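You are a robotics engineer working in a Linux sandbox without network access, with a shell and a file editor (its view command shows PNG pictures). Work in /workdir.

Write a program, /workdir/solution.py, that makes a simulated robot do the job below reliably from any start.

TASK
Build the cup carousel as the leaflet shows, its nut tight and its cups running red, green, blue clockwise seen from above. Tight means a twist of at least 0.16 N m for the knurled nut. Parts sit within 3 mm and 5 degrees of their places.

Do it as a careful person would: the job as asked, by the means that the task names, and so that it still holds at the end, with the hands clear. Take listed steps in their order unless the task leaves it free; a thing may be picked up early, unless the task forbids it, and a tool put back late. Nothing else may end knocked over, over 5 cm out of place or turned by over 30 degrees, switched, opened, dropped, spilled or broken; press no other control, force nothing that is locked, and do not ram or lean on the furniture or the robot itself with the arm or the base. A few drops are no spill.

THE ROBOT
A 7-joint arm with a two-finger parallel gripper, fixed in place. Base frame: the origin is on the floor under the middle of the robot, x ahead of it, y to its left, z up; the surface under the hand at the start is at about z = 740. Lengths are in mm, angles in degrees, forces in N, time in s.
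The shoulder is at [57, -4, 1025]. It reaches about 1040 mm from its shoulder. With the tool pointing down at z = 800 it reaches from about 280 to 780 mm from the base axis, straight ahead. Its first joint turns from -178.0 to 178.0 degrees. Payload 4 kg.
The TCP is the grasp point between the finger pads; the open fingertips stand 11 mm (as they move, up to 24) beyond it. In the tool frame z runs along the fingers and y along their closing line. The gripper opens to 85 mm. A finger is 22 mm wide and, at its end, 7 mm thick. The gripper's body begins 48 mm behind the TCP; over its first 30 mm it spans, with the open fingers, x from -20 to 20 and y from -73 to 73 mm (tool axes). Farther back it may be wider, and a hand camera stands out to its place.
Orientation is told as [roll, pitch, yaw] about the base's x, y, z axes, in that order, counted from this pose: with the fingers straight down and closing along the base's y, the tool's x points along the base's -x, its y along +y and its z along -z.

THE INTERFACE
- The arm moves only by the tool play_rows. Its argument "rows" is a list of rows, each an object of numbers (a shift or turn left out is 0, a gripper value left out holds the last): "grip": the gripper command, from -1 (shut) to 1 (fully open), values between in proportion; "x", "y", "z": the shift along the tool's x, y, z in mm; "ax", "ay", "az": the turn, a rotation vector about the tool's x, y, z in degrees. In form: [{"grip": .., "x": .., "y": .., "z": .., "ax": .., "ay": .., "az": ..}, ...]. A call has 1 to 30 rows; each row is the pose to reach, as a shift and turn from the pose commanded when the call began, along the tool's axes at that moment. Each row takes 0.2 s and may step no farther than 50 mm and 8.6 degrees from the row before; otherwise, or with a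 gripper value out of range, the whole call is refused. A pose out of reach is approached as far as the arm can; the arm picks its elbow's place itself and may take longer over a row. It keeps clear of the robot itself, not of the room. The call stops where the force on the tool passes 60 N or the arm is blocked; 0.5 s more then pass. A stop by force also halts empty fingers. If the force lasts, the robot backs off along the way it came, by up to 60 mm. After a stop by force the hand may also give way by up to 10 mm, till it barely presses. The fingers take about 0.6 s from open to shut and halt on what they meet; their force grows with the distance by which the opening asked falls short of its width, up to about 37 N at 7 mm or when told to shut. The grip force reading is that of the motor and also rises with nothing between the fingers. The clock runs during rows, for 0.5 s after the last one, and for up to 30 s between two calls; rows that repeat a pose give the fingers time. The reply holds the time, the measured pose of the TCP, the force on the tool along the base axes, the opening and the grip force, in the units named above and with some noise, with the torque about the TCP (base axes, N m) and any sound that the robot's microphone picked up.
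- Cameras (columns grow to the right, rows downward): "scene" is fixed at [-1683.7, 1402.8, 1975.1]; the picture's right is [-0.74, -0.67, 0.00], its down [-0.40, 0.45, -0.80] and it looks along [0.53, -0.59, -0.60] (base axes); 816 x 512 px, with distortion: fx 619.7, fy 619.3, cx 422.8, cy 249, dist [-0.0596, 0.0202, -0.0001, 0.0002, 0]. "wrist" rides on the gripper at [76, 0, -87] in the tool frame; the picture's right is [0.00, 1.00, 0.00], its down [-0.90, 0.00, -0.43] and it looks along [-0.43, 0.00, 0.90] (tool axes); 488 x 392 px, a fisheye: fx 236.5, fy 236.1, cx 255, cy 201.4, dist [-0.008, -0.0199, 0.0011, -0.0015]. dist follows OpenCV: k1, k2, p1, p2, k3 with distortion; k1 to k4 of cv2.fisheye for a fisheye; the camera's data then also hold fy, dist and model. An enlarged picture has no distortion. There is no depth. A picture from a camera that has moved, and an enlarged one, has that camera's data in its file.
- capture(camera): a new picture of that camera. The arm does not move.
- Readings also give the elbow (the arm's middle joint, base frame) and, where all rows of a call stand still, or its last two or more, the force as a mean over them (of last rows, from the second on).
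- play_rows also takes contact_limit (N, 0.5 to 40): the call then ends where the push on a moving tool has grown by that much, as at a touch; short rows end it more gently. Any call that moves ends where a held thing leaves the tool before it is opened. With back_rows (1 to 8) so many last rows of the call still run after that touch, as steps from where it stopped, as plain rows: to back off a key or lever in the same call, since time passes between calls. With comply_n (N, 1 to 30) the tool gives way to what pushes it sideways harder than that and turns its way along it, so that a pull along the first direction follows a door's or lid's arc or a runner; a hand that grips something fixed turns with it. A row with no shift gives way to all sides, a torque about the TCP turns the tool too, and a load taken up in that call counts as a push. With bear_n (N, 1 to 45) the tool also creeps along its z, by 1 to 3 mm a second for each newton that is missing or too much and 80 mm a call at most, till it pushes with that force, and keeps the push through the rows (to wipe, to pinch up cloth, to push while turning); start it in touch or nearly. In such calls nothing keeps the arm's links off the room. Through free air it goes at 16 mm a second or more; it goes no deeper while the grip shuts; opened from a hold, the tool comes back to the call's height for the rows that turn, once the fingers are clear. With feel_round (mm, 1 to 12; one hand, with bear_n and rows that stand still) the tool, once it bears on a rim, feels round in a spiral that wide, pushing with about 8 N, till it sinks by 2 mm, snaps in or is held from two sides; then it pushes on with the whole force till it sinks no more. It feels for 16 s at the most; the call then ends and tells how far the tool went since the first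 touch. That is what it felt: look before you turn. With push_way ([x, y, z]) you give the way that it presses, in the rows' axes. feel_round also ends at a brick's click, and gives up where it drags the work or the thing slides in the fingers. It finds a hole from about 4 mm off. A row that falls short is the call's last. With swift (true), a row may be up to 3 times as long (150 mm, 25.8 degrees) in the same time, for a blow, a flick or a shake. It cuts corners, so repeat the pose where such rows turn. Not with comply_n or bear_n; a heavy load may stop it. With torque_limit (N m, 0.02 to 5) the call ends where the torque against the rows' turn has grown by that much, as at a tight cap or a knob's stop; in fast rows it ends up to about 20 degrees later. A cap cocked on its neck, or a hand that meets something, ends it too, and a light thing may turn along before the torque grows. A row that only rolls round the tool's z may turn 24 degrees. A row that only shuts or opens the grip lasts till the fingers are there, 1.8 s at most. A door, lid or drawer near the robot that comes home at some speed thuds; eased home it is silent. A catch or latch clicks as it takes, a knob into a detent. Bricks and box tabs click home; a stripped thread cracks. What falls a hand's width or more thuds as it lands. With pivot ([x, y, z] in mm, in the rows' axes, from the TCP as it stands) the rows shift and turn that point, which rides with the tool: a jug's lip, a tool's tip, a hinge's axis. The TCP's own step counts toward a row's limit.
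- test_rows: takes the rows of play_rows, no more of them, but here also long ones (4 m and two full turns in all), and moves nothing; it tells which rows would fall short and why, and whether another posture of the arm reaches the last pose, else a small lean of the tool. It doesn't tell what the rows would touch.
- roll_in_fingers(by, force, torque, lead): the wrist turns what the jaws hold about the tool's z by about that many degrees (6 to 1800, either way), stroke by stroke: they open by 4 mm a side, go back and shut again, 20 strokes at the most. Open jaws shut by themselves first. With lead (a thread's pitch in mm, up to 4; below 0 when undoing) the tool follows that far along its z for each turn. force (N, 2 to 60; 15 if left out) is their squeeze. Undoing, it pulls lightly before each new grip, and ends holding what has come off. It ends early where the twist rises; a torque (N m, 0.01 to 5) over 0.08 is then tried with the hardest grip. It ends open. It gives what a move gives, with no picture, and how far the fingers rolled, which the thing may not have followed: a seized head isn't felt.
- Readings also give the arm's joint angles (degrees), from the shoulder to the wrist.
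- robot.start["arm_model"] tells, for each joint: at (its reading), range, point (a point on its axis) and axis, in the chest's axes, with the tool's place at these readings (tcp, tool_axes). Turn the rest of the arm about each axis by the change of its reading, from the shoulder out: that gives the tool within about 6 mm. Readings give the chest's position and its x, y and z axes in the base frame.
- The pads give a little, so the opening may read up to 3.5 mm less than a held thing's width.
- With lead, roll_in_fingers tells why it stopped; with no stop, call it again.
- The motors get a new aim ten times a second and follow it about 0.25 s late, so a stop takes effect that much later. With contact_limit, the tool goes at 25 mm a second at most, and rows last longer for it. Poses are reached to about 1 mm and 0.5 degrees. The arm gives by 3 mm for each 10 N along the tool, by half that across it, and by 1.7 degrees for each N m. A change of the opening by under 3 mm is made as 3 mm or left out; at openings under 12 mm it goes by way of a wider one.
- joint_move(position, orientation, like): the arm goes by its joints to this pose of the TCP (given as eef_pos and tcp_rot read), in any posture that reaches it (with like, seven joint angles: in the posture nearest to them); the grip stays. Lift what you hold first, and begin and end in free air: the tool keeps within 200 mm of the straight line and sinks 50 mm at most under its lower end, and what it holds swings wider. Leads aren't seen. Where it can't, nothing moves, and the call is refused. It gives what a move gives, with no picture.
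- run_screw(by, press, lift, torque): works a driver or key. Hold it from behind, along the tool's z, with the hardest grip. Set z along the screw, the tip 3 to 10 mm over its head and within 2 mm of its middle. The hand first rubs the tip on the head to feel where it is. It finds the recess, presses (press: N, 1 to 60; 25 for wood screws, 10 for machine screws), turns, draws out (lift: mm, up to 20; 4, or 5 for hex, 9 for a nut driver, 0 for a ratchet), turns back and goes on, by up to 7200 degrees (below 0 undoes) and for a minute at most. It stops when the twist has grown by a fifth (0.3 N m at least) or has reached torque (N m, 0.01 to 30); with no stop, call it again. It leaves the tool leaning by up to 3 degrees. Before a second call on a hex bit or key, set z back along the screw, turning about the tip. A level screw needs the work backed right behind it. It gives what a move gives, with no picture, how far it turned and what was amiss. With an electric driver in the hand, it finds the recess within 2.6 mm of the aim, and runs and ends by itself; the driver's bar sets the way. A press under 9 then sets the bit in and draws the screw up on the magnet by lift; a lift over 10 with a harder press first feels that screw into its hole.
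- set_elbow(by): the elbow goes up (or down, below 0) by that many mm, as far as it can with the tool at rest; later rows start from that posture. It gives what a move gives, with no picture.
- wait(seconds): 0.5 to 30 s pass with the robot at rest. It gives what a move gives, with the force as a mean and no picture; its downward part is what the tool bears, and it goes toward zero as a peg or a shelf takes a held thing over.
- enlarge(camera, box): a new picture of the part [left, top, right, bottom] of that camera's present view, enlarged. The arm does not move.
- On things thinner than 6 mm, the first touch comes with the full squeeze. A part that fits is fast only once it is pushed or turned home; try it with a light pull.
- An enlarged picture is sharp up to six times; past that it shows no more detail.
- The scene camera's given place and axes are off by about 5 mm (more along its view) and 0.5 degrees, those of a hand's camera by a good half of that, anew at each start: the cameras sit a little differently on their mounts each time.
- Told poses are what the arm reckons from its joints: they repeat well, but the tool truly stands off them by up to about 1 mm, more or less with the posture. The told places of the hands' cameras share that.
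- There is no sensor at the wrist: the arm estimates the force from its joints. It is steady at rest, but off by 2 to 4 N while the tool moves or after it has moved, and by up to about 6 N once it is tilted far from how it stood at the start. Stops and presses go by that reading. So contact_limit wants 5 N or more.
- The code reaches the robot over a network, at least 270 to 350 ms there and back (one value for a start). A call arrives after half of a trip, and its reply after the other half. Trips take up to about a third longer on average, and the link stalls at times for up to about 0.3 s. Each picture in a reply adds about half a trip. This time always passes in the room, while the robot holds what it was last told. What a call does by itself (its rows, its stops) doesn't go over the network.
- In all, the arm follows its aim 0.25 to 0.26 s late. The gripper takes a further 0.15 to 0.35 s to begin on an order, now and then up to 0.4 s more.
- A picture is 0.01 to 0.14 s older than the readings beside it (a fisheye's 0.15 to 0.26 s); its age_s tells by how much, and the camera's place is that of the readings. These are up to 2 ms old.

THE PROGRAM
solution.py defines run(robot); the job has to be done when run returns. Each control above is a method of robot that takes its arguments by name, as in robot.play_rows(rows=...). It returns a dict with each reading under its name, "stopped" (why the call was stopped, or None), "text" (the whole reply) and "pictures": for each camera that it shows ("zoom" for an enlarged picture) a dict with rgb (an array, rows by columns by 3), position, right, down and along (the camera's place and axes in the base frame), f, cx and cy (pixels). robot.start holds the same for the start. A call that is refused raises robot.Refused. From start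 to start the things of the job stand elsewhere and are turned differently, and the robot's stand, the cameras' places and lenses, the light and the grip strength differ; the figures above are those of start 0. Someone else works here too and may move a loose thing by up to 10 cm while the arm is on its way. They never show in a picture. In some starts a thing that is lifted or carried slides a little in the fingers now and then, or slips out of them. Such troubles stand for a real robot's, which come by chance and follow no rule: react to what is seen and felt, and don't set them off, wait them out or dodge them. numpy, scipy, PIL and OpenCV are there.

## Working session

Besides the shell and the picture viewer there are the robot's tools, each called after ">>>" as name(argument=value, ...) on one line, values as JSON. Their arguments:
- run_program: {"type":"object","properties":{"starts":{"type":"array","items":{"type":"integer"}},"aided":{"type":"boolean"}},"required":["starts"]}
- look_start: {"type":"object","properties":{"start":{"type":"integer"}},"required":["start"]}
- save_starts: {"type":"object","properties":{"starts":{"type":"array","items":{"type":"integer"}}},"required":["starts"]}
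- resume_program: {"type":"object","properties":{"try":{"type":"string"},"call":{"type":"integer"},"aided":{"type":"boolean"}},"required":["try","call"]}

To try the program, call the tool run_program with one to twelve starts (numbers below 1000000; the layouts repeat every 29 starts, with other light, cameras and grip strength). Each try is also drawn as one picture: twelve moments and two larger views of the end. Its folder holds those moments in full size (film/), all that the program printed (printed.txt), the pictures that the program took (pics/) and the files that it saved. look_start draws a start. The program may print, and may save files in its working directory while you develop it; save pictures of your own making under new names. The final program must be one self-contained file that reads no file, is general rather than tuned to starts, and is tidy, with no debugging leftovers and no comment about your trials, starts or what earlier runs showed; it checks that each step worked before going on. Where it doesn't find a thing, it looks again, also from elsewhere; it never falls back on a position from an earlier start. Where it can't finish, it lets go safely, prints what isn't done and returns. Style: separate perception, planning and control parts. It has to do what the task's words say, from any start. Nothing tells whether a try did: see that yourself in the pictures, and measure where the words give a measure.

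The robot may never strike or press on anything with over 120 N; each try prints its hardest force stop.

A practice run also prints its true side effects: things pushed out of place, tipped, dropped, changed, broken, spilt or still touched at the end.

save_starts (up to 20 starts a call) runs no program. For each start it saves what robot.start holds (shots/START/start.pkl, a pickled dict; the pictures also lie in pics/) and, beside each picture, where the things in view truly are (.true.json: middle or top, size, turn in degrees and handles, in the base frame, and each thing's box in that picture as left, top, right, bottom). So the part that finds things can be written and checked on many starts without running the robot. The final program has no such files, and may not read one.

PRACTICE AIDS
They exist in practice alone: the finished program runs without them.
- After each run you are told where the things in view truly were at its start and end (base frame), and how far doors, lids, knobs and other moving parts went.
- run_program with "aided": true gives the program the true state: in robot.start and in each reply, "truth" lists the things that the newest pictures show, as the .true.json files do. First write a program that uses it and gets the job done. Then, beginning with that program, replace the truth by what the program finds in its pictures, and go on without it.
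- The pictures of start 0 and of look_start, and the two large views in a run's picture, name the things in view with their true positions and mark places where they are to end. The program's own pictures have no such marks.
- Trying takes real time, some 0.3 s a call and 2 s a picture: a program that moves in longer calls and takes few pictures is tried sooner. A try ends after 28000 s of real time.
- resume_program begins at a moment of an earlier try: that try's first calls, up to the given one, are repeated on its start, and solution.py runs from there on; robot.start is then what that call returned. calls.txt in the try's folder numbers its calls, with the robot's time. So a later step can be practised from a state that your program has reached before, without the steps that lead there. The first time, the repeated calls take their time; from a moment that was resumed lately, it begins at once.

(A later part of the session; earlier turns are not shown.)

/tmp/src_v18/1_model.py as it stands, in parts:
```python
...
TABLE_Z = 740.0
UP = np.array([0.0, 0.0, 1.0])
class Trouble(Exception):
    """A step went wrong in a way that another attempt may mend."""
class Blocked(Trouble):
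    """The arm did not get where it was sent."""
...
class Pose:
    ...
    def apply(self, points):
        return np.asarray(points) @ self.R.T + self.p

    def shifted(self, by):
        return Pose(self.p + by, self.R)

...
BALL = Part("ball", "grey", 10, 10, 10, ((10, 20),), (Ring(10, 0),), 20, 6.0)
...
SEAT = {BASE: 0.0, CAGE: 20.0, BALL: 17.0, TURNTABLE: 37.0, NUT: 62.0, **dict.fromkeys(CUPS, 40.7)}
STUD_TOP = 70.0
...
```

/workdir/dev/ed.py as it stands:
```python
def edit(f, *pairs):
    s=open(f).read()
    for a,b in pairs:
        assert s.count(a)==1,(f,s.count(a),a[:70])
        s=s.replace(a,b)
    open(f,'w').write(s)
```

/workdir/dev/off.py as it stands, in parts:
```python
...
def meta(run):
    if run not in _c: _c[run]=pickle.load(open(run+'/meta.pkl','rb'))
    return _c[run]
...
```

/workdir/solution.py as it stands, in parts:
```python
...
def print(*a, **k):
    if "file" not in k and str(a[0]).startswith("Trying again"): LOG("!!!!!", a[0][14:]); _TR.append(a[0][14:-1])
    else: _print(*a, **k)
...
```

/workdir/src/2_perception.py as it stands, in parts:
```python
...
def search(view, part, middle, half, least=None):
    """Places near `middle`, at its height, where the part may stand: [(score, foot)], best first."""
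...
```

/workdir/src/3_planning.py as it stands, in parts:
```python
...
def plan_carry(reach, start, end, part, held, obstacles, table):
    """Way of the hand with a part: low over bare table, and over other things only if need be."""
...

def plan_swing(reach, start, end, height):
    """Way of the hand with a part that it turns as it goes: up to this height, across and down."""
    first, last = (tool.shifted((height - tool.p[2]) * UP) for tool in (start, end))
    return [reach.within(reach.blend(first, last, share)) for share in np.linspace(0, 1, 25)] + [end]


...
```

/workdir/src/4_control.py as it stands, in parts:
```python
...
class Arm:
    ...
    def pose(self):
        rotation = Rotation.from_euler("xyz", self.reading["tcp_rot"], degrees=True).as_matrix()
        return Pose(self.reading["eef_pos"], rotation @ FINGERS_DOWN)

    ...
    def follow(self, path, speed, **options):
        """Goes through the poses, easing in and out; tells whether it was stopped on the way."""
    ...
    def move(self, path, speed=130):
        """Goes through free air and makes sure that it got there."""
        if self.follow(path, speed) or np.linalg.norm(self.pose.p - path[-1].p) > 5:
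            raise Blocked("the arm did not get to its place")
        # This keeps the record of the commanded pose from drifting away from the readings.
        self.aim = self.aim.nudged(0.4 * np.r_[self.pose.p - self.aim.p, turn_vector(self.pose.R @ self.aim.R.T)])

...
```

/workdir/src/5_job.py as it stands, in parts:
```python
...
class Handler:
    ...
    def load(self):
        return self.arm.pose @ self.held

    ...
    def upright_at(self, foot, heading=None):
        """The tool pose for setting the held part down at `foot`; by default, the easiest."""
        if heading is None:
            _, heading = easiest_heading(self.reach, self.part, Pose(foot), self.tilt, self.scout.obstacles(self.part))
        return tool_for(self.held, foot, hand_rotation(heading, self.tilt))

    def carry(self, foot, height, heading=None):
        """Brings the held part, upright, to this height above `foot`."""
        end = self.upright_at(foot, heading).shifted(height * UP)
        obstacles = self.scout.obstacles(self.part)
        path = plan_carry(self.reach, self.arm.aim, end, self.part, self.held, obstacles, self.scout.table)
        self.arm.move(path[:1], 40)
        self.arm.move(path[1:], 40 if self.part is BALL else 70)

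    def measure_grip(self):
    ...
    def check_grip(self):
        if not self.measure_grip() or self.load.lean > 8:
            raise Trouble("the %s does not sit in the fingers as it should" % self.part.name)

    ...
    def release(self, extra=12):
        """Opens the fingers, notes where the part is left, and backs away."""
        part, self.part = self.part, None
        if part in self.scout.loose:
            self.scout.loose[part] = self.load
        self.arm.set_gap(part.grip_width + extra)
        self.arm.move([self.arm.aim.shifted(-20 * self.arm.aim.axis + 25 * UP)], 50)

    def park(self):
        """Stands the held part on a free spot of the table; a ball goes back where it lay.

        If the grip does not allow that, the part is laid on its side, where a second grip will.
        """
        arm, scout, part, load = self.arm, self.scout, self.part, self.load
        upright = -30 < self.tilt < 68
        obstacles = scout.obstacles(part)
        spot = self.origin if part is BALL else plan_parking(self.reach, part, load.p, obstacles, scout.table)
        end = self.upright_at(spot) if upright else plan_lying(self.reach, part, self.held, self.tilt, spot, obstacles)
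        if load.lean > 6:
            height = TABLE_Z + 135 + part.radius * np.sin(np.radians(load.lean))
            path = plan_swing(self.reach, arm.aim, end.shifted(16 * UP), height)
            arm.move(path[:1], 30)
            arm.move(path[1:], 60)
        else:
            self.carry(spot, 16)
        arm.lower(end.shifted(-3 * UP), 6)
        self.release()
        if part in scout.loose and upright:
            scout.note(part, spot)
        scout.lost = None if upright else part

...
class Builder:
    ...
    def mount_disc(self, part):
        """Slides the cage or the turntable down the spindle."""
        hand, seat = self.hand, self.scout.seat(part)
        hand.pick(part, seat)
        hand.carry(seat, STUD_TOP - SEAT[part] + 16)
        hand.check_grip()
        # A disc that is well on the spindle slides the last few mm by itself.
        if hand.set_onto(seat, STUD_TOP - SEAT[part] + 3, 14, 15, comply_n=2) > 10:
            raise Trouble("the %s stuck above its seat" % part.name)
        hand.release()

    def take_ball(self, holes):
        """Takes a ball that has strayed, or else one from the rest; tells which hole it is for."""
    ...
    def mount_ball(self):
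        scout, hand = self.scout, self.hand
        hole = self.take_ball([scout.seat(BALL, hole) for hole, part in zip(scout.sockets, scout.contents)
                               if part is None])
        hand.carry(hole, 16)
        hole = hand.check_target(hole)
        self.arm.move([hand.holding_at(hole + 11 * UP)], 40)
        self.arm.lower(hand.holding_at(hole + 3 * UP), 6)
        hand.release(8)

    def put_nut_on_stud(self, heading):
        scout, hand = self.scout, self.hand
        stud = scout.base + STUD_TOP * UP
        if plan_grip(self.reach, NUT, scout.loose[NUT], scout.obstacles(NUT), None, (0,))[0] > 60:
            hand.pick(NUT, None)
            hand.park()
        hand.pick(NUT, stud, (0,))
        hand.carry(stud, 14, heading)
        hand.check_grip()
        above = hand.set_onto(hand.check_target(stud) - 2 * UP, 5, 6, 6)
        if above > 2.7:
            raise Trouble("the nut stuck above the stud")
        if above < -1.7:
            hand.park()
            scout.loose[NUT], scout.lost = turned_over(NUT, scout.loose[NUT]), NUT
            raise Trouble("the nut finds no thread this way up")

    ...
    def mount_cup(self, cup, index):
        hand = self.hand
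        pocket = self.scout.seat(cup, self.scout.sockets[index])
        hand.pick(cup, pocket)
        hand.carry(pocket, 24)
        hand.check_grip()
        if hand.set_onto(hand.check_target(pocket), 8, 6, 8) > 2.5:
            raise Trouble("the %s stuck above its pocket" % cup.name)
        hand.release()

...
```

```bash
cd /workdir && ls runs/028_start1037 | grep -v '^v[0-9]' ; cat runs/028_start1037/printed.txt | cut -c1-300; ls runs/028_start1037/film; cat dev/off.py; python3 - <<'E'
import pickle,numpy as np
m=pickle.load(open('runs/028_start1037/meta.pkl','rb'))['meta']
last=None
for n in sorted(m):
    t=m[n]['truth'] or []
    for th in t:
        if 'leaf' in th.get('name',''):
            s=str({k:v for k,v in th.items() if k not in('box',)})
            if s!=last: print(n,s)
            last=s
E
```

```text
calls.txt
film
film.png
log.txt
meta.pkl
pics
printed.txt
solution.py
The carousel is built.
{'the arm did not get to its place': 1} calls 298 pics 78 clock 774.0 cpu 35
00_0s.png
01_35s.png
02_69s.png
03_94s.png
04_120s.png
05_154s.png
06_206s.png
07_257s.png
08_325s.png
09_406s.png
10_642s.png
11_774s.png
"""offline access to the pictures of a run: from off import *; v=view('runs/010_start0',12)"""
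import glob,pickle,os
exec("".join(open(f).read() for f in sorted(glob.glob('/workdir/src/[1-9]*.py'))))
_c={}
def meta(run):
    if run not in _c: _c[run]=pickle.load(open(run+'/meta.pkl','rb'))
    return _c[run]
def view(run,n):
    M=meta(run); m=M['meta'][n]
    tool=Pose(M['tool'][0],Rotation.from_euler('xyz',M['tool'][1],degrees=True).as_matrix()@FINGERS_DOWN)
    cam=WristCamera(M['lens'],tool); cam.correction=m['corr']; cam.white=m['white']
    v=View(dict(m['pic'],rgb=cv2.imread('%s/v%03d.png'%(run,n))[...,::-1].copy()),cam,m['gap']); v.m=m
    return v
def draw(v,items,scale=1.5):
    im=cv2.resize(v.picture['rgb'][...,::-1],None,fx=scale,fy=scale,interpolation=cv2.INTER_CUBIC).copy()
    for rings,pose in items:
        P=pose.apply(ring_points(rings)[0]); s=v.sees(P)
        for q,k in zip(v.project(P),s): cv2.circle(im,tuple(int(round(x)) for x in (q+.5)*scale-.5),1,(0,255,0) if k else (0,0,255),-1)
    return im
def tile(ims,cols,size,out='/tmp/m.png'):
    a=[]
    for im in ims:
        s=size/max(im.shape[:2]); im=cv2.resize(im,None,fx=s,fy=s,interpolation=cv2.INTER_AREA)
        c=np.zeros((size,size,3),np.uint8); c[:im.shape[0],:im.shape[1]]=im[:size,:size]; a.append(c)
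    while len(a)%cols: a.append(a[0]*0)
    cv2.imwrite(out,np.vstack([np.hstack(a[i:i+cols]) for i in range(0,len(a),cols)]))
np.set_printoptions(precision=2,suppress=True,linewidth=200)
10 {'name': 'leaflet', 'centre': [716.0, 599.0, 873.0], 'size': [420.0, 193.0, 265.0], 'yaw': -50.0, 'tilt': 0, 'foot_top_z': [740.0, 1005.0]}
```

View /workdir/runs/028_start1037/film.png

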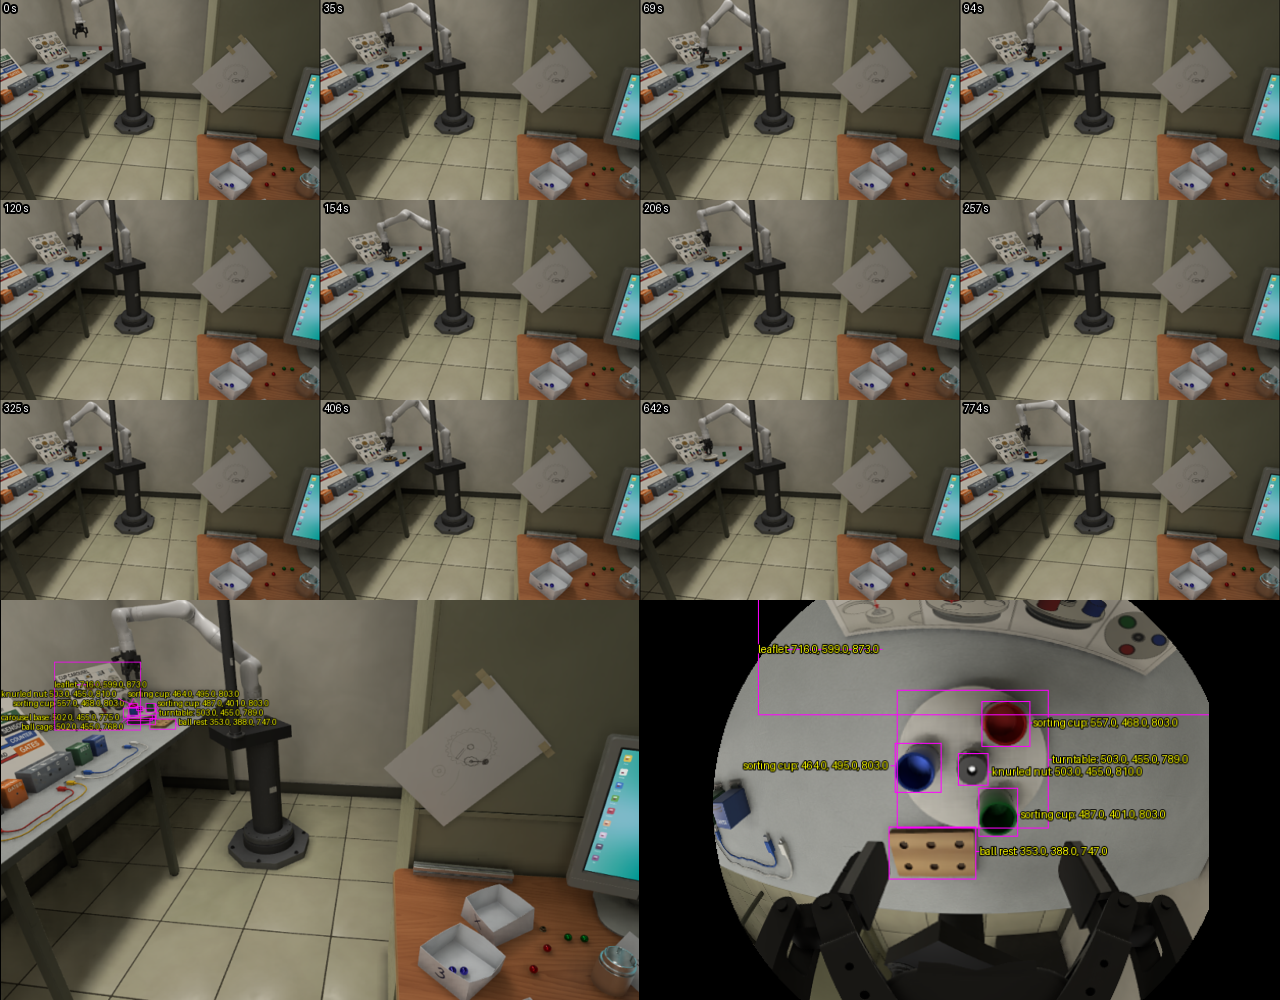

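```bash
cd /workdir && python3 - <<'E'
import re,numpy as np
c=np.array([716,599.]);n=np.array([np.cos(np.radians(40)),np.sin(np.radians(40))]);t=np.array([-n[1],n[0]])
for l in open('runs/028_start1037/log.txt'):
    m=re.match(r'#(\d+) ([\d.]+) (\w+) (\{.*\}) \[(.*?)\] F \[(.*?)\].* j (\[.*?\]) (.*)',l)
    if m:
        p=np.array(eval(m[5]));F=np.array(eval(m[6]))
        d=(p[:2]-c)@n; s=(p[:2]-c)@t
        if d>-235 or np.abs(F).max()>7: print(m[1],m[2],p,'d %.0f s %.0f'%(d,s),F,m[7],m[8][:60])
E
```

```text
68 150.0 [541.7 468.3 803.2] d -218 s 12 [-1.3 -1.6  0.7] [51, 63, 20, 47, -19, 72, -51]  move<carry<carry<mount_ball
70 152.0 [543.7 468.4 798. ] d -216 s 11 [-1.9 -1.1  2.5] [51, 64, 20, 47, -19, 71, -51]  move<mount_ball
71 153.7 [542.3 468.2 790.3] d -217 s 11 [-2.3  0.2  3.5] [51, 64, 20, 48, -19, 70, -51]  lower<mount_ball
72 155.2 [542.3 468.1 790.1] d -217 s 11 [-1.9  0.4  2.8] [51, 64, 20, 48, -19, 70, -51]  set_gap<release<mount_ball
73 157.2 [542.7 468.3 835.1] d -217 s 11 [-0.8 -0.4  0.6] [50, 62, 20, 45, -18, 76, -52]  move<release<mount_ball
89 194.5 [509.9 495.9 803.2] d -224 s 53 [-1.4  1.   2.5] [46, 63, -6, 47, 6, 70, 57]  move<carry<carry<mount_ball
91 196.5 [510.4 496.4 798. ] d -223 s 54 [-1.6  1.9  3.1] [46, 63, -6, 47, 6, 70, 57]  move<mount_ball
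92 198.2 [510.3 496.2 790.4] d -224 s 53 [-1.9 -1.2  5.6] [46, 64, -6, 47, 6, 69, 57]  lower<mount_ball
93 199.7 [510.4 496.3 790.7] d -224 s 53 [-1.9 -1.2  6. ] [46, 64, -6, 47, 6, 69, 57]  set_gap<release<mount_ball
94 201.8 [510.4 496.3 836.3] d -224 s 53 [ 0.4 -0.2  2. ] [46, 61, -6, 45, 6, 74, 57]  move<release<mount_ball
242 680.0 [555.4 468.8 851.1] d -207 s 3 [ 0.5 -1.8  2.5] [41, 50, -6, 68, 7, 47, -4]  move<carry<carry<mount_cup
245 683.0 [556.1 469.1 835. ] d -206 s 3 [-0.6  0.6  3.4] [41, 52, -6, 68, 7, 45, -4]  move<settle<set_onto<mount_cup
246 684.4 [557.  468.6 835.4] d -206 s 2 [-0.4  1.   3.3] [40, 52, -6, 68, 7, 45, -4]  move<settle<set_onto<mount_cup
247 687.1 [556.8 468.8 827. ] d -206 s 3 [-0.3  0.   7.6] [40, 52, -6, 68, 6, 44, -4]  lower<set_onto<mount_cup
248 688.8 [556.6 468.7 827. ] d -206 s 3 [-0.2  0.2  4.1] [40, 52, -6, 68, 6, 44, -4]  set_gap<release<mount_cup
249 690.9 [552.6 464.3 868.1] d -212 s 2 [-1.5  1.7  1.5] [40, 48, -6, 68, 6, 49, -4]  move<release<mount_cup
270 724.5 [487.6 400.9 827.6] d -302 s -5 [-0.8  0.9  7.6] [40, 41, -5, 92, 7, 32, -6]  lower<set_onto<mount_cup
292 762.6 [464.  495.1 826. ] d -260 s 82 [-2.2  0.3  9.2] [36, 55, -27, 66, 19, 58, 35]  lower<set_onto<mount_cup
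```

```bash
cd /workdir && head -22 runs/028_start1037/log.txt | cut -c1-220; head -14 runs/028_start1037/calls.txt | cut -c1-200; ls shots | head -50; python3 - <<'E'
import pickle,numpy as np
m=pickle.load(open('runs/028_start1037/meta.pkl','rb'))
print(m['tool'])
m=m['meta']
for n in sorted(m)[:6]:
    print(n,[(t['name'],t['centre']) for t in m[n]['truth'] or []])
E
```

```text
#1 5.5 play {'rows': 24} [224.8, 353.1, 1100.5] F [0.0, 1.9, 2.0] g 85.3 0.0 j [58, -10, -5, 113, -2, 47, 2]  move<travel<sweep<survey
#2 PIC [133, 14, 376, 256] sweep<survey
#3 8.9 play {'rows': 9} [379.5, 223.9, 1099.9] F [-2.4, 1.6, 1.4] g 85.3 0.0 j [43, -10, 7, 113, 2, 47, -2]  move<travel<sweep<survey
#4 PIC [133, 14, 376, 256] sweep<survey
#5 12.1 play {'rows': 9} [448.1, 33.4, 1100.2] F [-0.8, 3.3, 2.4] g 85.3 0.0 j [30, -11, 20, 114, 8, 47, -8]  move<travel<sweep<survey
#6 PIC [133, 14, 376, 256] sweep<survey
#7 15.4 play {'rows': 9} [413.1, -164.5, 1100.0] F [-1.6, 2.0, 0.0] g 85.3 0.1 j [16, -13, 32, 114, 15, 48, -15]  move<travel<sweep<survey
#8 PIC [133, 14, 376, 256] sweep<survey
    best_place ('base', [510.0, 458.0])
    best_place ('ball cage', [329.0, 589.0])
    best_place ('ball rest', [357.0, 389.0])
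    best_place ('turntable', [701.0, 177.0])
    best_place ('nut', [435.0, 282.0])
    best_place ('red cup', [747.0, 14.0])
    best_place ('green cup', [584.0, 281.0])
    best_place ('blue cup', [250.0, 467.0])
#9 24.7 play {'rows': 24} [492.6, 390.6, 970.7] F [-0.7, -1.2, 2.6] g 85.3 0.1 j [42, 41, 1, 61, 0, 78, -60]  move<travel<hover<calibrate
#10 PIC [134, 84, 277, 226] look<calibrate
    fit r56 n1 [508.11, 451.29, 748.85] lean 0.0 d=[-0.96, -1.9, 8.85] q=1.00
#11 28.7 play {'rows': 13} [510.0, 458.6, 874.9] F [-2.2, -0.4, 3.6] g 85.3 0.0 j [50, 54, 13, 53, -11, 74, -114]  move<travel<hover<calibrate
#12 PIC [152, 69, 358, 265] look<calibrate
    fit r56 n1 [502.96, 448.34, 748.37] lean 0.0 d=[-1.22, 1.29, -0.48] q=1.00
1 5.5 s play_rows
2 5.9 s enlarge
3 8.9 s play_rows
4 9.2 s enlarge
5 12.1 s play_rows
6 12.5 s enlarge
7 15.4 s play_rows
8 15.8 s enlarge
9 24.7 s play_rows
10 25.0 s enlarge
11 28.7 s play_rows
12 29.2 s enlarge
13 35.0 s play_rows
14 35.4 s enlarge
0
1
10
11
12
13
14
15
16
17
18
19
2
20
21
22
23
24
25
26
27
28
3
4
5
6
7
8
9
([324.0, 355.5, 999.9], [0.1, 0.0, 0.0])
2 [('carousel base', [502.0, 455.0, 775.0]), ('ball cage', [326.0, 584.0, 748.0]), ('bearing ball', [308.0, 401.0, 761.0]), ('bearing ball', [339.0, 372.0, 761.0]), ('bearing ball', [370.0, 344.0, 761.0]), ('bearing ball', [336.0, 432.0, 761.0]), ('bearing ball', [367.0, 403.0, 761.0]), ('bearing ball', [398.0, 375.0, 761.0]), ('turntable', [693.0, 177.0, 752.0]), ('sorting cup', [738.0, 11.0, 762.0]), ('sorting cup', [580.0, 275.0, 762.0]), ('sorting cup', [247.0, 462.0, 762.0]), ('knurled nut', [430.0, 283.0, 748.0]), ('ball rest', [353.0, 388.0, 747.0]), ('white plug', [123.0, 604.0, 747.0])]
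4 [('carousel base', [502.0, 455.0, 775.0]), ('ball cage', [326.0, 584.0, 748.0]), ('bearing ball', [308.0, 401.0, 761.0]), ('bearing ball', [339.0, 372.0, 761.0]), ('bearing ball', [370.0, 344.0, 761.0]), ('bearing ball', [336.0, 432.0, 761.0]), ('bearing ball', [367.0, 403.0, 761.0]), ('bearing ball', [398.0, 375.0, 761.0]), ('turntable', [693.0, 177.0, 752.0]), ('sorting cup', [738.0, 11.0, 762.0]), ('sorting cup', [580.0, 275.0, 762.0]), ('sorting cup', [247.0, 462.0, 762.0]), ('knurled nut', [430.0, 283.0, 748.0]), ('ball rest', [353.0, 388.0, 747.0])]
6 [('carousel base', [502.0, 455.0, 775.0]), ('ball cage', [326.0, 584.0, 748.0]), ('bearing ball', [308.0, 401.0, 761.0]), ('bearing ball', [339.0, 372.0, 761.0]), ('bearing ball', [370.0, 344.0, 761.0]), ('bearing ball', [336.0, 432.0, 761.0]), ('bearing ball', [367.0, 403.0, 761.0]), ('bearing ball', [398.0, 375.0, 761.0]), ('turntable', [693.0, 177.0, 752.0]), ('sorting cup', [738.0, 11.0, 762.0]), ('sorting cup', [580.0, 275.0, 762.0]), ('sorting cup', [247.0, 462.0, 762.0]), ('knurled nut', [430.0, 283.0, 748.0])]
8 [('carousel base', [502.0, 455.0, 775.0]), ('ball cage', [326.0, 584.0, 748.0]), ('bearing ball', [308.0, 401.0, 761.0]), ('bearing ball', [339.0, 372.0, 761.0]), ('bearing ball', [370.0, 344.0, 761.0]), ('bearing ball', [336.0, 432.0, 761.0]), ('bearing ball', [367.0, 403.0, 761.0]), ('bearing ball', [398.0, 375.0, 761.0]), ('turntable', [693.0, 177.0, 752.0]), ('sorting cup', [738.0, 11.0, 762.0]), ('sorting cup', [580.0, 275.0, 762.0]), ('sorting cup', [247.0, 462.0, 762.0]), ('knurled nut', [430.0, 283.0, 748.0])]
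10 [('carousel base', [502.0, 455.0, 775.0]), ('ball cage', [326.0, 584.0, 748.0]), ('bearing ball', [308.0, 401.0, 761.0]), ('bearing ball', [339.0, 372.0, 761.0]), ('bearing ball', [370.0, 344.0, 761.0]), ('bearing ball', [336.0, 432.0, 761.0]), ('bearing ball', [367.0, 403.0, 761.0]), ('bearing ball', [398.0, 375.0, 761.0]), ('turntable', [693.0, 177.0, 752.0]), ('sorting cup', [738.0, 11.0, 762.0]), ('sorting cup', [580.0, 275.0, 762.0]), ('sorting cup', [247.0, 462.0, 762.0]), ('knurled nut', [430.0, 283.0, 748.0]), ('ball rest', [353.0, 388.0, 747.0]), ('leaflet', [716.0, 599.0, 873.0])]
12 [('carousel base', [502.0, 455.0, 775.0]), ('ball cage', [326.0, 584.0, 748.0]), ('bearing ball', [308.0, 401.0, 761.0]), ('bearing ball', [339.0, 372.0, 761.0]), ('bearing ball', [370.0, 344.0, 761.0]), ('bearing ball', [336.0, 432.0, 761.0]), ('bearing ball', [367.0, 403.0, 761.0]), ('bearing ball', [398.0, 375.0, 761.0]), ('turntable', [693.0, 177.0, 752.0]), ('sorting cup', [738.0, 11.0, 762.0]), ('sorting cup', [580.0, 275.0, 762.0]), ('sorting cup', [247.0, 462.0, 762.0]), ('knurled nut', [430.0, 283.0, 748.0]), ('ball rest', [353.0, 388.0, 747.0]), ('leaflet', [716.0, 599.0, 873.0]), ('white plug', [123.0, 604.0, 747.0])]
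```

>>> save_starts(starts=[1037])

```text
shots/1037: start.pkl, pics/000_scene.true.json, pics/000_wrist.true.json
```

```bash
cd /workdir && python3 - <<'E'
import json,pickle,glob
for f in glob.glob('shots/1037/pics/*.true.json'):
    d=json.load(open(f))
    d=d if isinstance(d,list) else d.get('things',d)
    print(f,[(t['name'],t['centre'],t.get('yaw')) for t in d if 'leaf' in t['name']])
s=pickle.load(open('shots/1037/start.pkl','rb'))
print({k:s[k] for k in ('eef_pos','tcp_rot','joint angles','elbow')})
E
ls runs/028_start1037/pics | head
```

```text
shots/1037/pics/000_wrist.true.json []
shots/1037/pics/000_scene.true.json []
{'eef_pos': [324.0, 355.5, 999.9], 'tcp_rot': [0.1, 0.0, 0.0], 'joint angles': [52.8, 20.6, -0.6, 89.8, 0.2, 69.6, 126.6], 'elbow': [153.9, 114.0, 1418.9]}
000_scene.json
000_scene.png
000_wrist.json
000_wrist.png
003_zoom.json
003_zoom.png
005_zoom.json
005_zoom.png
008_zoom.json
008_zoom.png
```

```bash
cd /workdir && sed -n '470,505p' runs/028_start1038/log.txt | cut -c1-260; echo; sed -n '400,420p' runs/028_start1041/log.txt | cut -c1-260
```

```text
    fit r84 n3 [531.77, 454.32, 777.0] lean 0.0 d=[0.92, -0.38, 0.0] q=0.55
    fit r84 n3 [531.77, 454.32, 777.0] lean 0.0 d=[-1.08, 1.62, 0.0] q=0.56
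    fit r84 n4 [531.74, 454.44, 777.0] lean 0.0 d=[-0.03, 0.12, 0.0] q=0.68
    fit r20 n2 [543.58, 508.85, 780.7] lean 0.0 d=[0.43, -0.26, 0.0] q=0.96
    fit r20 n2 [543.35, 508.89, 779.69] lean 0.0 d=[-0.23, 0.04, -1.01] q=0.98
    fit r20 n2 [573.58, 416.71, 780.7] lean 0.0 d=[0.08, 0.45, 0.0] q=0.95
    fit r20 n2 [573.55, 416.32, 779.96] lean 0.0 d=[-0.04, -0.39, -0.74] q=0.95
===== turntable lost None ['red cup', None, 'green cup'] [531.74, 454.44, 740.0]
    plan_grip ('blue cup', [2.8, 76.4, 22.0])
#270 728.4 play {'rows': 18} [242.2, 752.0, 884.2] F [0.0, 1.3, 1.1] g 84.7 0.0 j [72, 58, -13, 47, 14, 54, -7]  move<travel<pick<mount_cup
#271 PIC [119, 53, 388, 322] look<pick<mount_cup
    best_place ('blue cup', [248.0, 785.0])
#272 PIC [205, 139, 303, 237] look<pick<mount_cup
    fit r20 n2 [247.35, 785.38, 740.0] lean 0.0 d=[0.07, -0.04, 0.0] q=1.00
#273 731.2 play {'rows': 3} [243.9, 769.7, 848.6] F [-0.3, 1.7, 1.9] g 84.7 0.0 j [72, 63, -13, 43, 14, 53, -6]  move<travel<take<pick<mount_cup
#274 732.8 play {'rows': {'grip': 0.2705882352941176}} [243.9, 769.7, 849.0] F [0.0, 1.5, 1.8] g 53.9 0.0 j [72, 63, -13, 43, 14, 53, -6]  set_gap<take<pick<mount_cup
#275 734.5 play {'rows': 4} [243.7, 769.5, 824.8] F [0.8, 2.1, 3.7] g 53.9 0.1 j [72, 64, -13, 45, 14, 50, -6]  move<take<pick<mount_cup
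#276 PIC [200, 166, 309, 274] look<look_again<take<pick<mount_cup
    fit r20 n2 [247.31, 785.02, 740.0] lean 0.0 d=[-0.1, -0.0, 0.0] q=1.00
#277 736.5 play {'rows': 3} [243.5, 769.4, 823.6] F [1.0, 2.9, 3.8] g 53.9 0.0 j [72, 64, -13, 45, 14, 50, -6]  move<take<pick<mount_cup
#278 739.6 play {'rows': 11, 'contact_limit': 7} [247.6, 783.5, 786.8] F [1.2, 0.7, 2.0] g 53.9 0.1 j [73, 70, -12, 40, 14, 49, -6]  lower<take<pick<mount_cup
#279 741.0 play {'rows': {'grip': -0.17647058823529416}} [247.3, 783.6, 787.2] F [1.2, 0.9, 1.8] g 40.0 24.0 j [73, 70, -12, 40, 14, 49, -6]  set_gap<grasp<take<pick<mount_cup
    plan_carry [[247, 785, 20], [230, 690, 20], [229, 606, 20], [292, 564, 20], [354, 522, 20], [416, 479, 65], [479, 437, 65]]
#280 742.8 play {'rows': 4} [247.3, 783.4, 807.4] F [1.3, 2.4, 2.5] g 40.0 23.7 j [73, 68, -12, 39, 14, 51, -6]  move<carry<carry<mount_cup
#281 748.1 play {'rows': 20} [283.5, 567.5, 808.2] F [0.7, 2.0, 5.9] g 38.9 17.8 j [77, 44, 6, 94, 13, 22, -37]  move<carry<carry<mount_cup
#282 752.4 play {'rows': 20} [474.2, 438.5, 853.0] F [0.6, 0.8, 1.3] g 33.9 0.0 j [61, 40, 12, 92, 9, 31, -42] stopped in row 18: the held thing left the tool; the commanded pose is move<carry<carry<mount_cup
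#283 753.5 play {'rows': {'grip': -0.17647058823529416}} [474.2, 438.5, 853.0] F [0.4, 0.9, 1.2] g 33.9 0.1 j [61, 40, 12, 92, 9, 31, -42]  move<carry<carry<mount_cup
!!!!! a part slipped out of the fingers.
#284 755.1 play {'rows': 4} [474.2, 438.3, 868.6] F [1.8, 1.4, 1.9] g 33.9 0.1 j [60, 39, 12, 91, 9, 33, -42]  after_slip<recover
#285 756.4 play {'rows': {'grip': -0.05882352941176472}} [474.2, 438.2, 868.3] F [1.7, 1.5, 1.8] g 40.0 0.2 j [60, 39, 12, 91, 9, 33, -42]  set_gap<release<after_slip<recover
    TEXT ['heard: thud, thud'] [-0.43, 0.3, -0.17]
#286 758.4 play {'rows': 6} [466.8, 436.2, 911.8] F [1.2, 0.8, 2.2] g 40.0 0.2 j [61, 34, 12, 90, 9, 39, -41]  move<release<after_slip<recover
#287 759.9 play {'rows': 3} [466.9, 436.1, 911.7] F [1.2, 0.7, 2.2] g 40.0 0.1 j [61, 34, 12, 90, 9, 39, -41]  rise<recover
===== turntable lost blue cup ['red cup', None, 'green cup'] [531.74, 454.44, 740.0]
#288 763.2 play {'rows': 12} [476.0, 438.6, 940.1] F [-0.1, -0.1, 1.6] g 40.0 0.1 j [54, 46, 17, 58, -12, 78, -73]  move<travel<hover<circle<find
#289 764.9 play {'rows': {'grip': 1.0}} [475.9, 438.7, 940.1] F [-0.1, 0.1, 1.7] g 84.7 0.0 j [54, 46, 17, 58, -12, 78, -73]  set_gap<hover<circle<find<retrieve

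#232 636.6 play {'rows': 3} [479.6, 230.3, 847.8] F [0.4, 0.8, -0.1] g 85.1 0.1 j [38, 33, 8, 103, 2, 40, -50]  move<travel<take<pick<mount_cup
#233 638.2 play {'rows': {'grip': 0.2705882352941176}} [479.6, 230.3, 848.0] F [0.2, 0.8, -0.2] g 54.3 0.2 j [38, 33, 8, 103, 2, 40, -50]  set_gap<take<pick<mount_cup
#234 639.8 play {'rows': 4} [479.7, 230.3, 822.3] F [0.9, 1.9, 0.3] g 54.0 0.0 j [38, 36, 8, 104, 2, 36, -50]  move<take<pick<mount_cup
#235 PIC [198, 159, 311, 274] look<look_again<take<pick<mount_cup
    fit r20 n2 [484.86, 229.0, 740.0] lean 0.0 d=[0.43, -0.07, 0.0] q=1.00
#236 641.9 play {'rows': 3} [479.9, 230.3, 822.5] F [0.9, 1.8, 0.2] g 54.3 0.0 j [38, 36, 8, 104, 2, 36, -50]  move<take<pick<mount_cup
#237 644.7 play {'rows': 10, 'contact_limit': 7} [485.4, 228.9, 785.8] F [-0.4, 1.0, 0.1] g 54.0 0.0 j [37, 40, 8, 104, 2, 30, -50]  lower<take<pick<mount_cup
#238 646.1 play {'rows': {'grip': -0.17647058823529416}} [485.4, 228.9, 786.0] F [-0.2, 1.0, -0.1] g 40.1 18.9 j [37, 40, 8, 105, 2, 30, -50]  set_gap<grasp<take<pick<mount_cup
    plan_carry [[484, 229, 20], [481, 269, 55], [482, 305, 65], [507, 330, 78], [531, 354, 97], [555, 379, 97], [579, 403, 78]]
#239 647.9 play {'rows': 4} [485.9, 228.5, 805.8] F [-1.0, 1.3, 0.4] g 40.1 19.0 j [38, 38, 8, 104, 2, 34, -49]  move<carry<carry<mount_cup
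#240 650.2 play {'rows': 21} [479.4, 289.3, 850.7] F [0.2, 0.8, -2.3] g 34.0 0.0 j [40, 35, 4, 97, 4, 42, -43] stopped in row 8: the held thing left the tool; the commanded pose is  move<carry<carry<mount_cup
#241 651.2 play {'rows': {'grip': -0.17647058823529416}} [479.2, 289.0, 851.1] F [0.0, 0.6, -2.3] g 34.0 0.1 j [40, 35, 4, 97, 4, 42, -43]  move<carry<carry<mount_cup
!!!!! a part slipped out of the fingers.
#242 652.9 play {'rows': 4} [479.5, 289.7, 866.5] F [-0.3, 0.0, -1.2] g 34.0 0.0 j [40, 34, 4, 96, 4, 44, -43]  after_slip<recover
#243 654.1 play {'rows': {'grip': -0.05882352941176472}} [479.4, 289.7, 866.3] F [-0.2, 0.0, -1.1] g 40.1 0.0 j [40, 34, 4, 96, 4, 44, -43]  set_gap<release<after_slip<recover
#244 656.2 play {'rows': 6} [476.5, 289.8, 910.8] F [-0.3, 1.6, -0.6] g 40.1 0.0 j [40, 30, 4, 93, 4, 51, -42]  move<release<after_slip<recover
#245 657.7 play {'rows': 3} [476.5, 289.8, 910.6] F [-0.3, 1.8, -0.6] g 40.1 0.1 j [40, 30, 4, 93, 4, 51, -42]  rise<recover
===== turntable lost red cup [None, None, None] [527.5, 381.16, 740.0]
#246 660.5 play {'rows': 10} [478.9, 290.1, 939.9] F [0.7, 0.7, -1.3] g 40.1 0.1 j [42, 32, 12, 83, -7, 66, -74]  move<travel<hover<circle<find
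#247 662.2 play {'rows': {'grip': 1.0}} [478.8, 290.1, 939.9] F [0.7, 0.6, -1.2] g 85.1 0.2 j [42, 32, 12, 83, -7, 66, -74]  set_gap<hover<circle<find<retrieve
#248 PIC [128, 21, 380, 265] look<circle<find<retrieve
```

```bash
cd /workdir && for r in runs/02[0-8]_*; do if ! grep -q INJECTED $r/log.txt; then n=$(grep -c 'slipped out' $r/log.txt); s=$(grep SLID $r/log.txt | python3 -c "
import sys,re,numpy as np
o=[]
for l in sys.stdin:
    m=re.search(r\"\('(.*?)', 'SLID (\[.*?\]) turn (\[.*?\])\",l)
    if m:
        p=np.array(eval(m[2]));t=np.array(eval(m[3]))
        if np.abs(p).max()>2 or np.abs(t).max()>3: o.append((m[1],p.tolist(),t.tolist()))
print(o)"); if [ "$n" != 0 -o "$s" != "[]" ]; then echo $r slips $n $s; fi; fi; done
```

```text
runs/020_start1019 slips 1 []
runs/020_start1021 slips 2 [('turntable', [-1.0, 0.1, 3.8], [0.3, -0.1, 0.1]), ('green cup', [-10.3, 7.5, -9.2], [-9.9, -18.5, -3.9]), ('green cup', [-14.1, 0.4, 12.7], [-0.1, -12.2, -0.0])]
runs/020_start1023 slips 0 [('green cup', [-0.3, -0.2, 3.8], [-0.1, -0.3, -0.0])]
runs/021_start1019 slips []
runs/022_start1019 slips []
runs/023_start1014 slips []
runs/024_start1021 slips 1 []
runs/025_start1030 slips 1 []
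runs/026_start1030 slips []
runs/028_start1038 slips 1 []
runs/028_start1041 slips 1 []grep: runs/021_start1019/log.txt: No such file or directory
grep: runs/021_start1019/log.txt: No such file or directory
grep: runs/021_start1019/log.txt: No such file or directory
grep: runs/022_start1019/log.txt: No such file or directory
grep: runs/022_start1019/log.txt: No such file or directory
grep: runs/022_start1019/log.txt: No such file or directory
grep: runs/023_start1014/log.txt: No such file or directory
grep: runs/023_start1014/log.txt: No such file or directory
grep: runs/023_start1014/log.txt: No such file or directory
grep: runs/026_start1030/log.txt: No such file or directory
grep: runs/026_start1030/log.txt: No such file or directory
grep: runs/026_start1030/log.txt: No such file or directory
```

```bash
cd /workdir && for r in 020_start1019 020_start1021 024_start1021 025_start1030; do echo == $r; grep -B7 'slipped out' runs/$r/log.txt | grep -v '^    fit' | cut -c1-220; done; python3 - <<'E'
import re,glob,numpy as np
# gap/force changes between consecutive carry calls in all runs
for f in sorted(glob.glob('runs/02*/log.txt')):
    prev=None
    for l in open(f):
        m=re.match(r'#(\d+) ([\d.]+) (\w+) (\{.*\}) \[(.*?)\] F \[(.*?)\] g ([\d.]+) ([\d.]+) j (\[.*?\]) (.*)',l)
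        if not m: continue
        g,fo=float(m[7]),float(m[8])
        if 'carry' in m[10] and prev and fo>3 and prev[1]>3 and (abs(g-prev[0])>0.6 or abs(fo-prev[1])>2.5): print(f[5:18],m[1],prev,(g,fo),m[5],m[6],m[10][-40:])
        prev=(g,fo)
E
```

```text
== 020_start1019
#242 499.2 play {'rows': 3} [448.4, 370.3, 802.9] F [1.5, -1.4, -0.5] g 48.0 0.0 j [22, 43, -26, 100, 19, 28, 19]  move<take<pick<mount_disc
#243 501.7 play {'rows': 8, 'contact_limit': 7} [450.2, 377.3, 776.0] F [1.6, 0.0, 0.3] g 48.0 0.2 j [24, 46, -23, 100, 19, 25, 18]  lower<take<pick<mount_disc
#244 503.9 play {'rows': {'grip': -1.0}} [450.1, 377.4, 776.4] F [0.8, 1.0, 0.4] g 32.4 27.5 j [24, 46, -23, 100, 20, 25, 18]  set_gap<grasp<take<pick<mount_disc
    plan_carry [[450, 377, 8], [457, 407, 32], [463, 437, 50], [469, 467, 77], [476, 496, 77], [482, 526, 77], [489, 556, 81]]
#245 505.5 play {'rows': 3} [450.7, 377.6, 784.6] F [0.2, -0.1, -4.6] g 32.4 27.7 j [24, 46, -24, 100, 19, 26, 18]  move<carry<carry<mount_disc
#246 507.6 play {'rows': 17} [462.9, 434.9, 827.1] F [0.2, 0.7, -1.2] g 17.1 2.6 j [31, 45, -21, 89, 16, 35, 10] stopped in row 7: the held thing left the tool; the commanded pose is  move<carry<carry<mount_disc
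!!!!! a part slipped out of the fingers.
== 020_start1021
#33 68.0 play {'rows': 3} [413.0, 544.7, 795.7] F [0.3, 2.2, -0.9] g 44.4 0.1 j [40, 55, -33, 78, 40, 42, -28]  move<take<pick<mount_disc
#34 70.2 play {'rows': 7, 'contact_limit': 7} [416.6, 548.4, 771.7] F [-1.2, 3.4, -0.8] g 44.4 0.0 j [41, 58, -31, 77, 41, 40, -29]  lower<take<pick<mount_disc
#35 71.7 play {'rows': {'grip': -1.0}} [416.5, 549.6, 772.8] F [-1.8, 3.4, 0.9] g 29.2 35.7 j [41, 58, -31, 77, 41, 40, -29]  set_gap<grasp<take<pick<mount_disc
    plan_carry [[416, 549, 8], [426, 511, 8], [437, 473, 24], [447, 435, 24], [457, 397, 47], [504, 394, 77], [560, 400, 81]]
#36 73.2 play {'rows': 3} [416.5, 548.5, 780.1] F [-0.3, 0.6, -4.4] g 28.5 35.4 j [41, 57, -31, 77, 41, 41, -28]  move<carry<carry<mount_disc
#37 75.2 play {'rows': 23} [432.4, 488.8, 783.9] F [-2.5, 2.5, 0.1] g 0.0 28.9 j [36, 52, -30, 87, 43, 36, -33] stopped in row 7: the held thing left the tool; the commanded pose is  move<carry<carry<mount_disc
!!!!! a part slipped out of the fingers.
--
#427 1089.8 play {'rows': 4} [407.0, 425.8, 803.5] F [-1.3, -0.3, 3.3] g 54.4 0.0 j [66, 67, 2, 50, 25, 92, 36]  move<take<retrieve
#428 1091.2 play {'rows': 3} [407.0, 425.9, 803.9] F [-1.1, -0.4, 3.2] g 54.4 0.1 j [66, 67, 2, 50, 25, 92, 36]  move<take<retrieve
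#429 1094.4 play {'rows': 12, 'contact_limit': 7} [416.6, 399.3, 766.6] F [-1.0, 1.6, 0.1] g 54.4 0.1 j [64, 67, 2, 57, 25, 84, 34]  lower<take<retrieve
#430 1095.8 play {'rows': {'grip': -0.17647058823529416}} [416.6, 399.5, 766.9] F [-1.1, 1.8, 0.1] g 40.0 17.3 j [64, 67, 2, 57, 25, 84, 34]  set_gap<grasp<take<retrieve
    plan_parking [429.9, 356.67, 740.0]
#431 1098.3 play {'rows': 23} [416.7, 399.4, 811.6] F [-0.3, 0.3, 1.7] g 35.1 0.1 j [64, 63, 2, 57, 26, 88, 36] stopped in row 9: the held thing left the tool; the commanded pose is  move<park<retrieve
#432 1099.3 play {'rows': {'grip': -0.17647058823529416}} [416.6, 399.3, 811.5] F [-0.2, 0.3, 1.6] g 34.8 0.1 j [64, 63, 2, 57, 26, 88, 36]  move<park<retrieve
!!!!! a part slipped out of the fingers.
== 024_start1021
#33 68.1 play {'rows': 3} [413.5, 544.8, 795.5] F [-0.5, 1.8, -0.8] g 44.4 0.0 j [40, 56, -33, 78, 41, 43, -28]  move<take<pick<mount_disc
#34 70.3 play {'rows': 7, 'contact_limit': 7} [416.3, 549.1, 772.3] F [-0.8, 3.3, -0.1] g 44.4 0.1 j [41, 58, -32, 77, 42, 41, -29]  lower<take<pick<mount_disc
#35 72.3 play {'rows': {'grip': -1.0}} [416.2, 549.2, 772.6] F [-1.4, 3.5, -0.2] g 28.9 36.1 j [41, 58, -32, 77, 42, 41, -29]  set_gap<grasp<take<pick<mount_disc
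    plan_carry [[417, 550, 14], [427, 512, 14], [437, 474, 30], [447, 436, 30], [457, 398, 53], [504, 395, 83], [560, 400, 86]]
#36 73.8 play {'rows': 3} [416.9, 549.1, 786.2] F [-0.1, 1.2, -5.7] g 28.5 35.5 j [41, 57, -32, 76, 41, 42, -28]  move<carry<carry<mount_disc
#37 76.7 play {'rows': 23} [451.0, 418.2, 805.0] F [-1.3, 2.6, 0.5] g 0.0 28.9 j [30, 46, -28, 95, 40, 32, -33] stopped in row 11: the held thing left the tool; the commanded pose is move<carry<carry<mount_disc
!!!!! a part slipped out of the fingers.
== 025_start1030
#270 586.8 play {'rows': 3} [627.9, 456.2, 840.8] F [-0.2, 0.2, 0.1] g 29.6 23.6 j [39, 79, -11, 4, 12, 97, 114]  move<settle<set_onto<put_nut_on_stud<mount_nut
#271 592.8 play {'rows': 3} [627.9, 456.3, 840.8] F [-0.2, 0.3, 0.0] g 29.6 24.4 j [39, 79, -11, 4, 12, 97, 114]  move<settle<set_onto<put_nut_on_stud<mount_nut
#272 594.1 play {'rows': 3} [627.9, 456.2, 840.8] F [-0.2, 0.2, 0.1] g 29.6 23.6 j [39, 79, -11, 4, 12, 97, 114]  move<settle<set_onto<put_nut_on_stud<mount_nut
    TEXT ['out of reach, approached as far as the arm can: row 2 (row 2: joint 4 at its end (1 is at the shoulder); short by 3.0 mm and 1.0 degrees)'] [-0.13, 0.15, 0.03]
#273 595.9 play {'rows': 8, 'contact_limit': 6} [628.6, 457.6, 837.8] F [1.9, 2.8, -1.0] g 29.6 23.9 j [39, 80, -12, 3, 12, 97, 114] stopped in row 4: the force on the tool changed by as much as was aske lower<set_onto<p
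#274 598.3 play {'rows': 12, 'bear_n': 5} [653.0, 417.0, 831.5] F [0.6, 0.4, -0.1] g 0.0 18.8 j [39, 81, -6, 2, 16, 98, 77] stopped in row 3: the held thing left the tool; the commanded pose is  turn_pressing<mount_nut
    TEXT ['out of reach, approached as far as the arm can: row 2 (row 2: joint 4 at its end (1 is at the shoulder); short by 0.0 mm and 2.0 degrees)'] [0.03, 0.08, 0.06]
!!!!! a part slipped out of the fingers.
020_start1019 297 (30.0, 28.2) (29.1, 27.5) 488.2, 556.0, 847.2 1.7, 0.2, -1.0 ve<carry<carry<put_nut_on_stud<mount_nut
020_start1021 36 (29.2, 35.7) (28.5, 35.4) 416.5, 548.5, 780.1 -0.3, 0.6, -4.4  move<carry<carry<mount_disc
020_start1021 37 (28.5, 35.4) (0.0, 28.9) 432.4, 488.8, 783.9 -2.5, 2.5, 0.1 ded pose is  move<carry<carry<mount_disc
024_start1021 37 (28.5, 35.5) (0.0, 28.9) 451.0, 418.2, 805.0 -1.3, 2.6, 0.5 nded pose is move<carry<carry<mount_disc
025_start1030 70 (29.1, 23.5) (28.5, 23.6) 407.9, 703.9, 787.3 -0.8, -0.1, -4.6  move<carry<carry<mount_disc
025_start1031 226 (39.6, 14.7) (38.9, 12.2) 604.5, 55.1, 806.4 -0.7, 1.8, -0.8  move<carry<carry<mount_cup
025_start1033 217 (34.0, 30.1) (0.0, 25.0) 445.2, 436.1, 791.0 -1.8, -0.1, -1.6 ded pose is  move<carry<carry<mount_disc
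025_start1033 398 (39.2, 19.5) (38.9, 16.5) 295.2, 336.7, 806.6 -2.9, -0.3, 0.3  move<carry<carry<mount_cup
025_start1035 229 (39.5, 16.1) (39.5, 12.9) 525.6, 292.6, 851.7 0.4, 0.7, -0.9  move<carry<carry<mount_cup
027_start1030 36 (29.1, 23.4) (28.5, 23.9) 407.5, 704.6, 786.3 -0.9, -0.4, -5.0  move<carry<carry<mount_disc
027_start1059 39 (29.1, 35.6) (28.5, 36.0) 408.3, 705.2, 786.0 0.0, 1.1, -3.7  move<carry<carry<mount_disc
028_start1038 281 (40.0, 23.7) (38.9, 17.8) 283.5, 567.5, 808.2 0.7, 2.0, 5.9  move<carry<carry<mount_cup
```

```bash
cd /workdir && cp -r src /tmp/src_v19 && python3 - <<'E'
import sys
sys.path.insert(0,'dev')
from ed import edit
edit('src/4_control.py',
('''        if self.follow(path, speed) or np.linalg.norm(self.pose.p - path[-1].p) > 5:
            raise Blocked("the arm did not get to its place")
''','''        stopped = self.follow(path, speed)
        if not stopped and 3 < np.linalg.norm(self.pose.p - path[-1].p) < 20:
            self.aim = self.pose
            stopped = self.follow(path[-1:], 40)
        if stopped or np.linalg.norm(self.pose.p - path[-1].p) > 5:
            raise Blocked("the arm did not get to its place")
'''))
edit('src/3_planning.py',
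('''def plan_swing(''','''def climb_start(path, held):
    """How many poses of a carrying path come before its last climb away from the table."""
    return 1 + max((i for i, tool in enumerate(path) if tool.apply(held.p)[2] < TABLE_Z + 25), default=0)


def plan_swing('''))
edit('src/5_job.py',
('''    def carry(self, foot, height, heading=None):
        """Brings the held part, upright, to this height above `foot`."""
        end = self.upright_at(foot, heading).shifted(height * UP)
        obstacles = self.scout.obstacles(self.part)
        path = plan_carry(self.reach, self.arm.aim, end, self.part, self.held, obstacles, self.scout.table)
        self.arm.move(path[:1], 40)
        self.arm.move(path[1:], 40 if self.part is BALL else 70)
''','''    def way_to(self, foot, height, heading=None):
        """The path that brings the held part, upright, to this height above `foot`."""
        end = self.upright_at(foot, heading).shifted(height * UP)
        obstacles = self.scout.obstacles(self.part)
        return plan_carry(self.reach, self.arm.aim, end, self.part, self.held, obstacles, self.scout.table)

    def carry(self, path):
        self.arm.move(path[:1], 40)
        if path[1:]:
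            self.arm.move(path[1:], 40 if self.part is BALL else 70)

    def bring_over(self, foot, height, heading=None):
        """Carries the part to above the carousel, with a look at the grip before the climb and after it."""
        path, gripped = self.way_to(foot, height, heading), self.held
        climb = climb_start(path, gripped)
        self.carry(path[:climb])
        self.check_grip()
        if np.linalg.norm(self.held.p - gripped.p) > 0.4 * (self.part.height - self.part.grip_low):
            raise Trouble("the %s has slid in the fingers" % self.part.name)
        self.arm.move(path[climb:], 70)
        self.check_grip()
'''),
('''            self.carry(spot, 16)
''','''            self.carry(self.way_to(spot, 16))
'''),
('''        hand.carry(seat, STUD_TOP - SEAT[part] + 16)
        hand.check_grip()
''','''        hand.bring_over(seat, STUD_TOP - SEAT[part] + 16)
'''),
('''            raise Trouble("the %s stuck above its seat" % part.name)
        hand.release()
''','''            raise Trouble("the %s stuck above its seat" % part.name)
        hand.release()
        self.arm.aim = self.arm.pose    # giving way has shifted the commanded pose
'''),
('''        hand.carry(hole, 16)
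''','''        hand.carry(hand.way_to(hole, 16))
'''),
('''        hand.carry(stud, 14, heading)
        hand.check_grip()
''','''        hand.bring_over(stud, 14, heading)
'''),
('''        hand.carry(pocket, 24)
        hand.check_grip()
''','''        hand.bring_over(pocket, 24)
'''))
E
cat dev/plan_all.py dev/plan_small.py dev/plan_none.py dev/plan_late.py
```

```text
SEED=2
def inject(name, n, rng):
    if "cup" in name: return rng.uniform(0.4, 0.8) if n <= 2 else None
    if n == 1 or (name == "ball" and n == 4): return rng.uniform(0.3, 0.9)
SEED=4
def inject(name, n, rng):
    if "cup" in name: return rng.uniform(0.55, 0.8) if n <= 1 else None
SEED=0
def inject(name, n, rng): return None
SEED=4
def inject(name, n, rng): return None
_pd = plan_drag
def plan_drag(reach, foot, obstacles, table):
    return _pd(reach, foot, obstacles, table) if _B[0].scout.top is TURNTABLE else None
```

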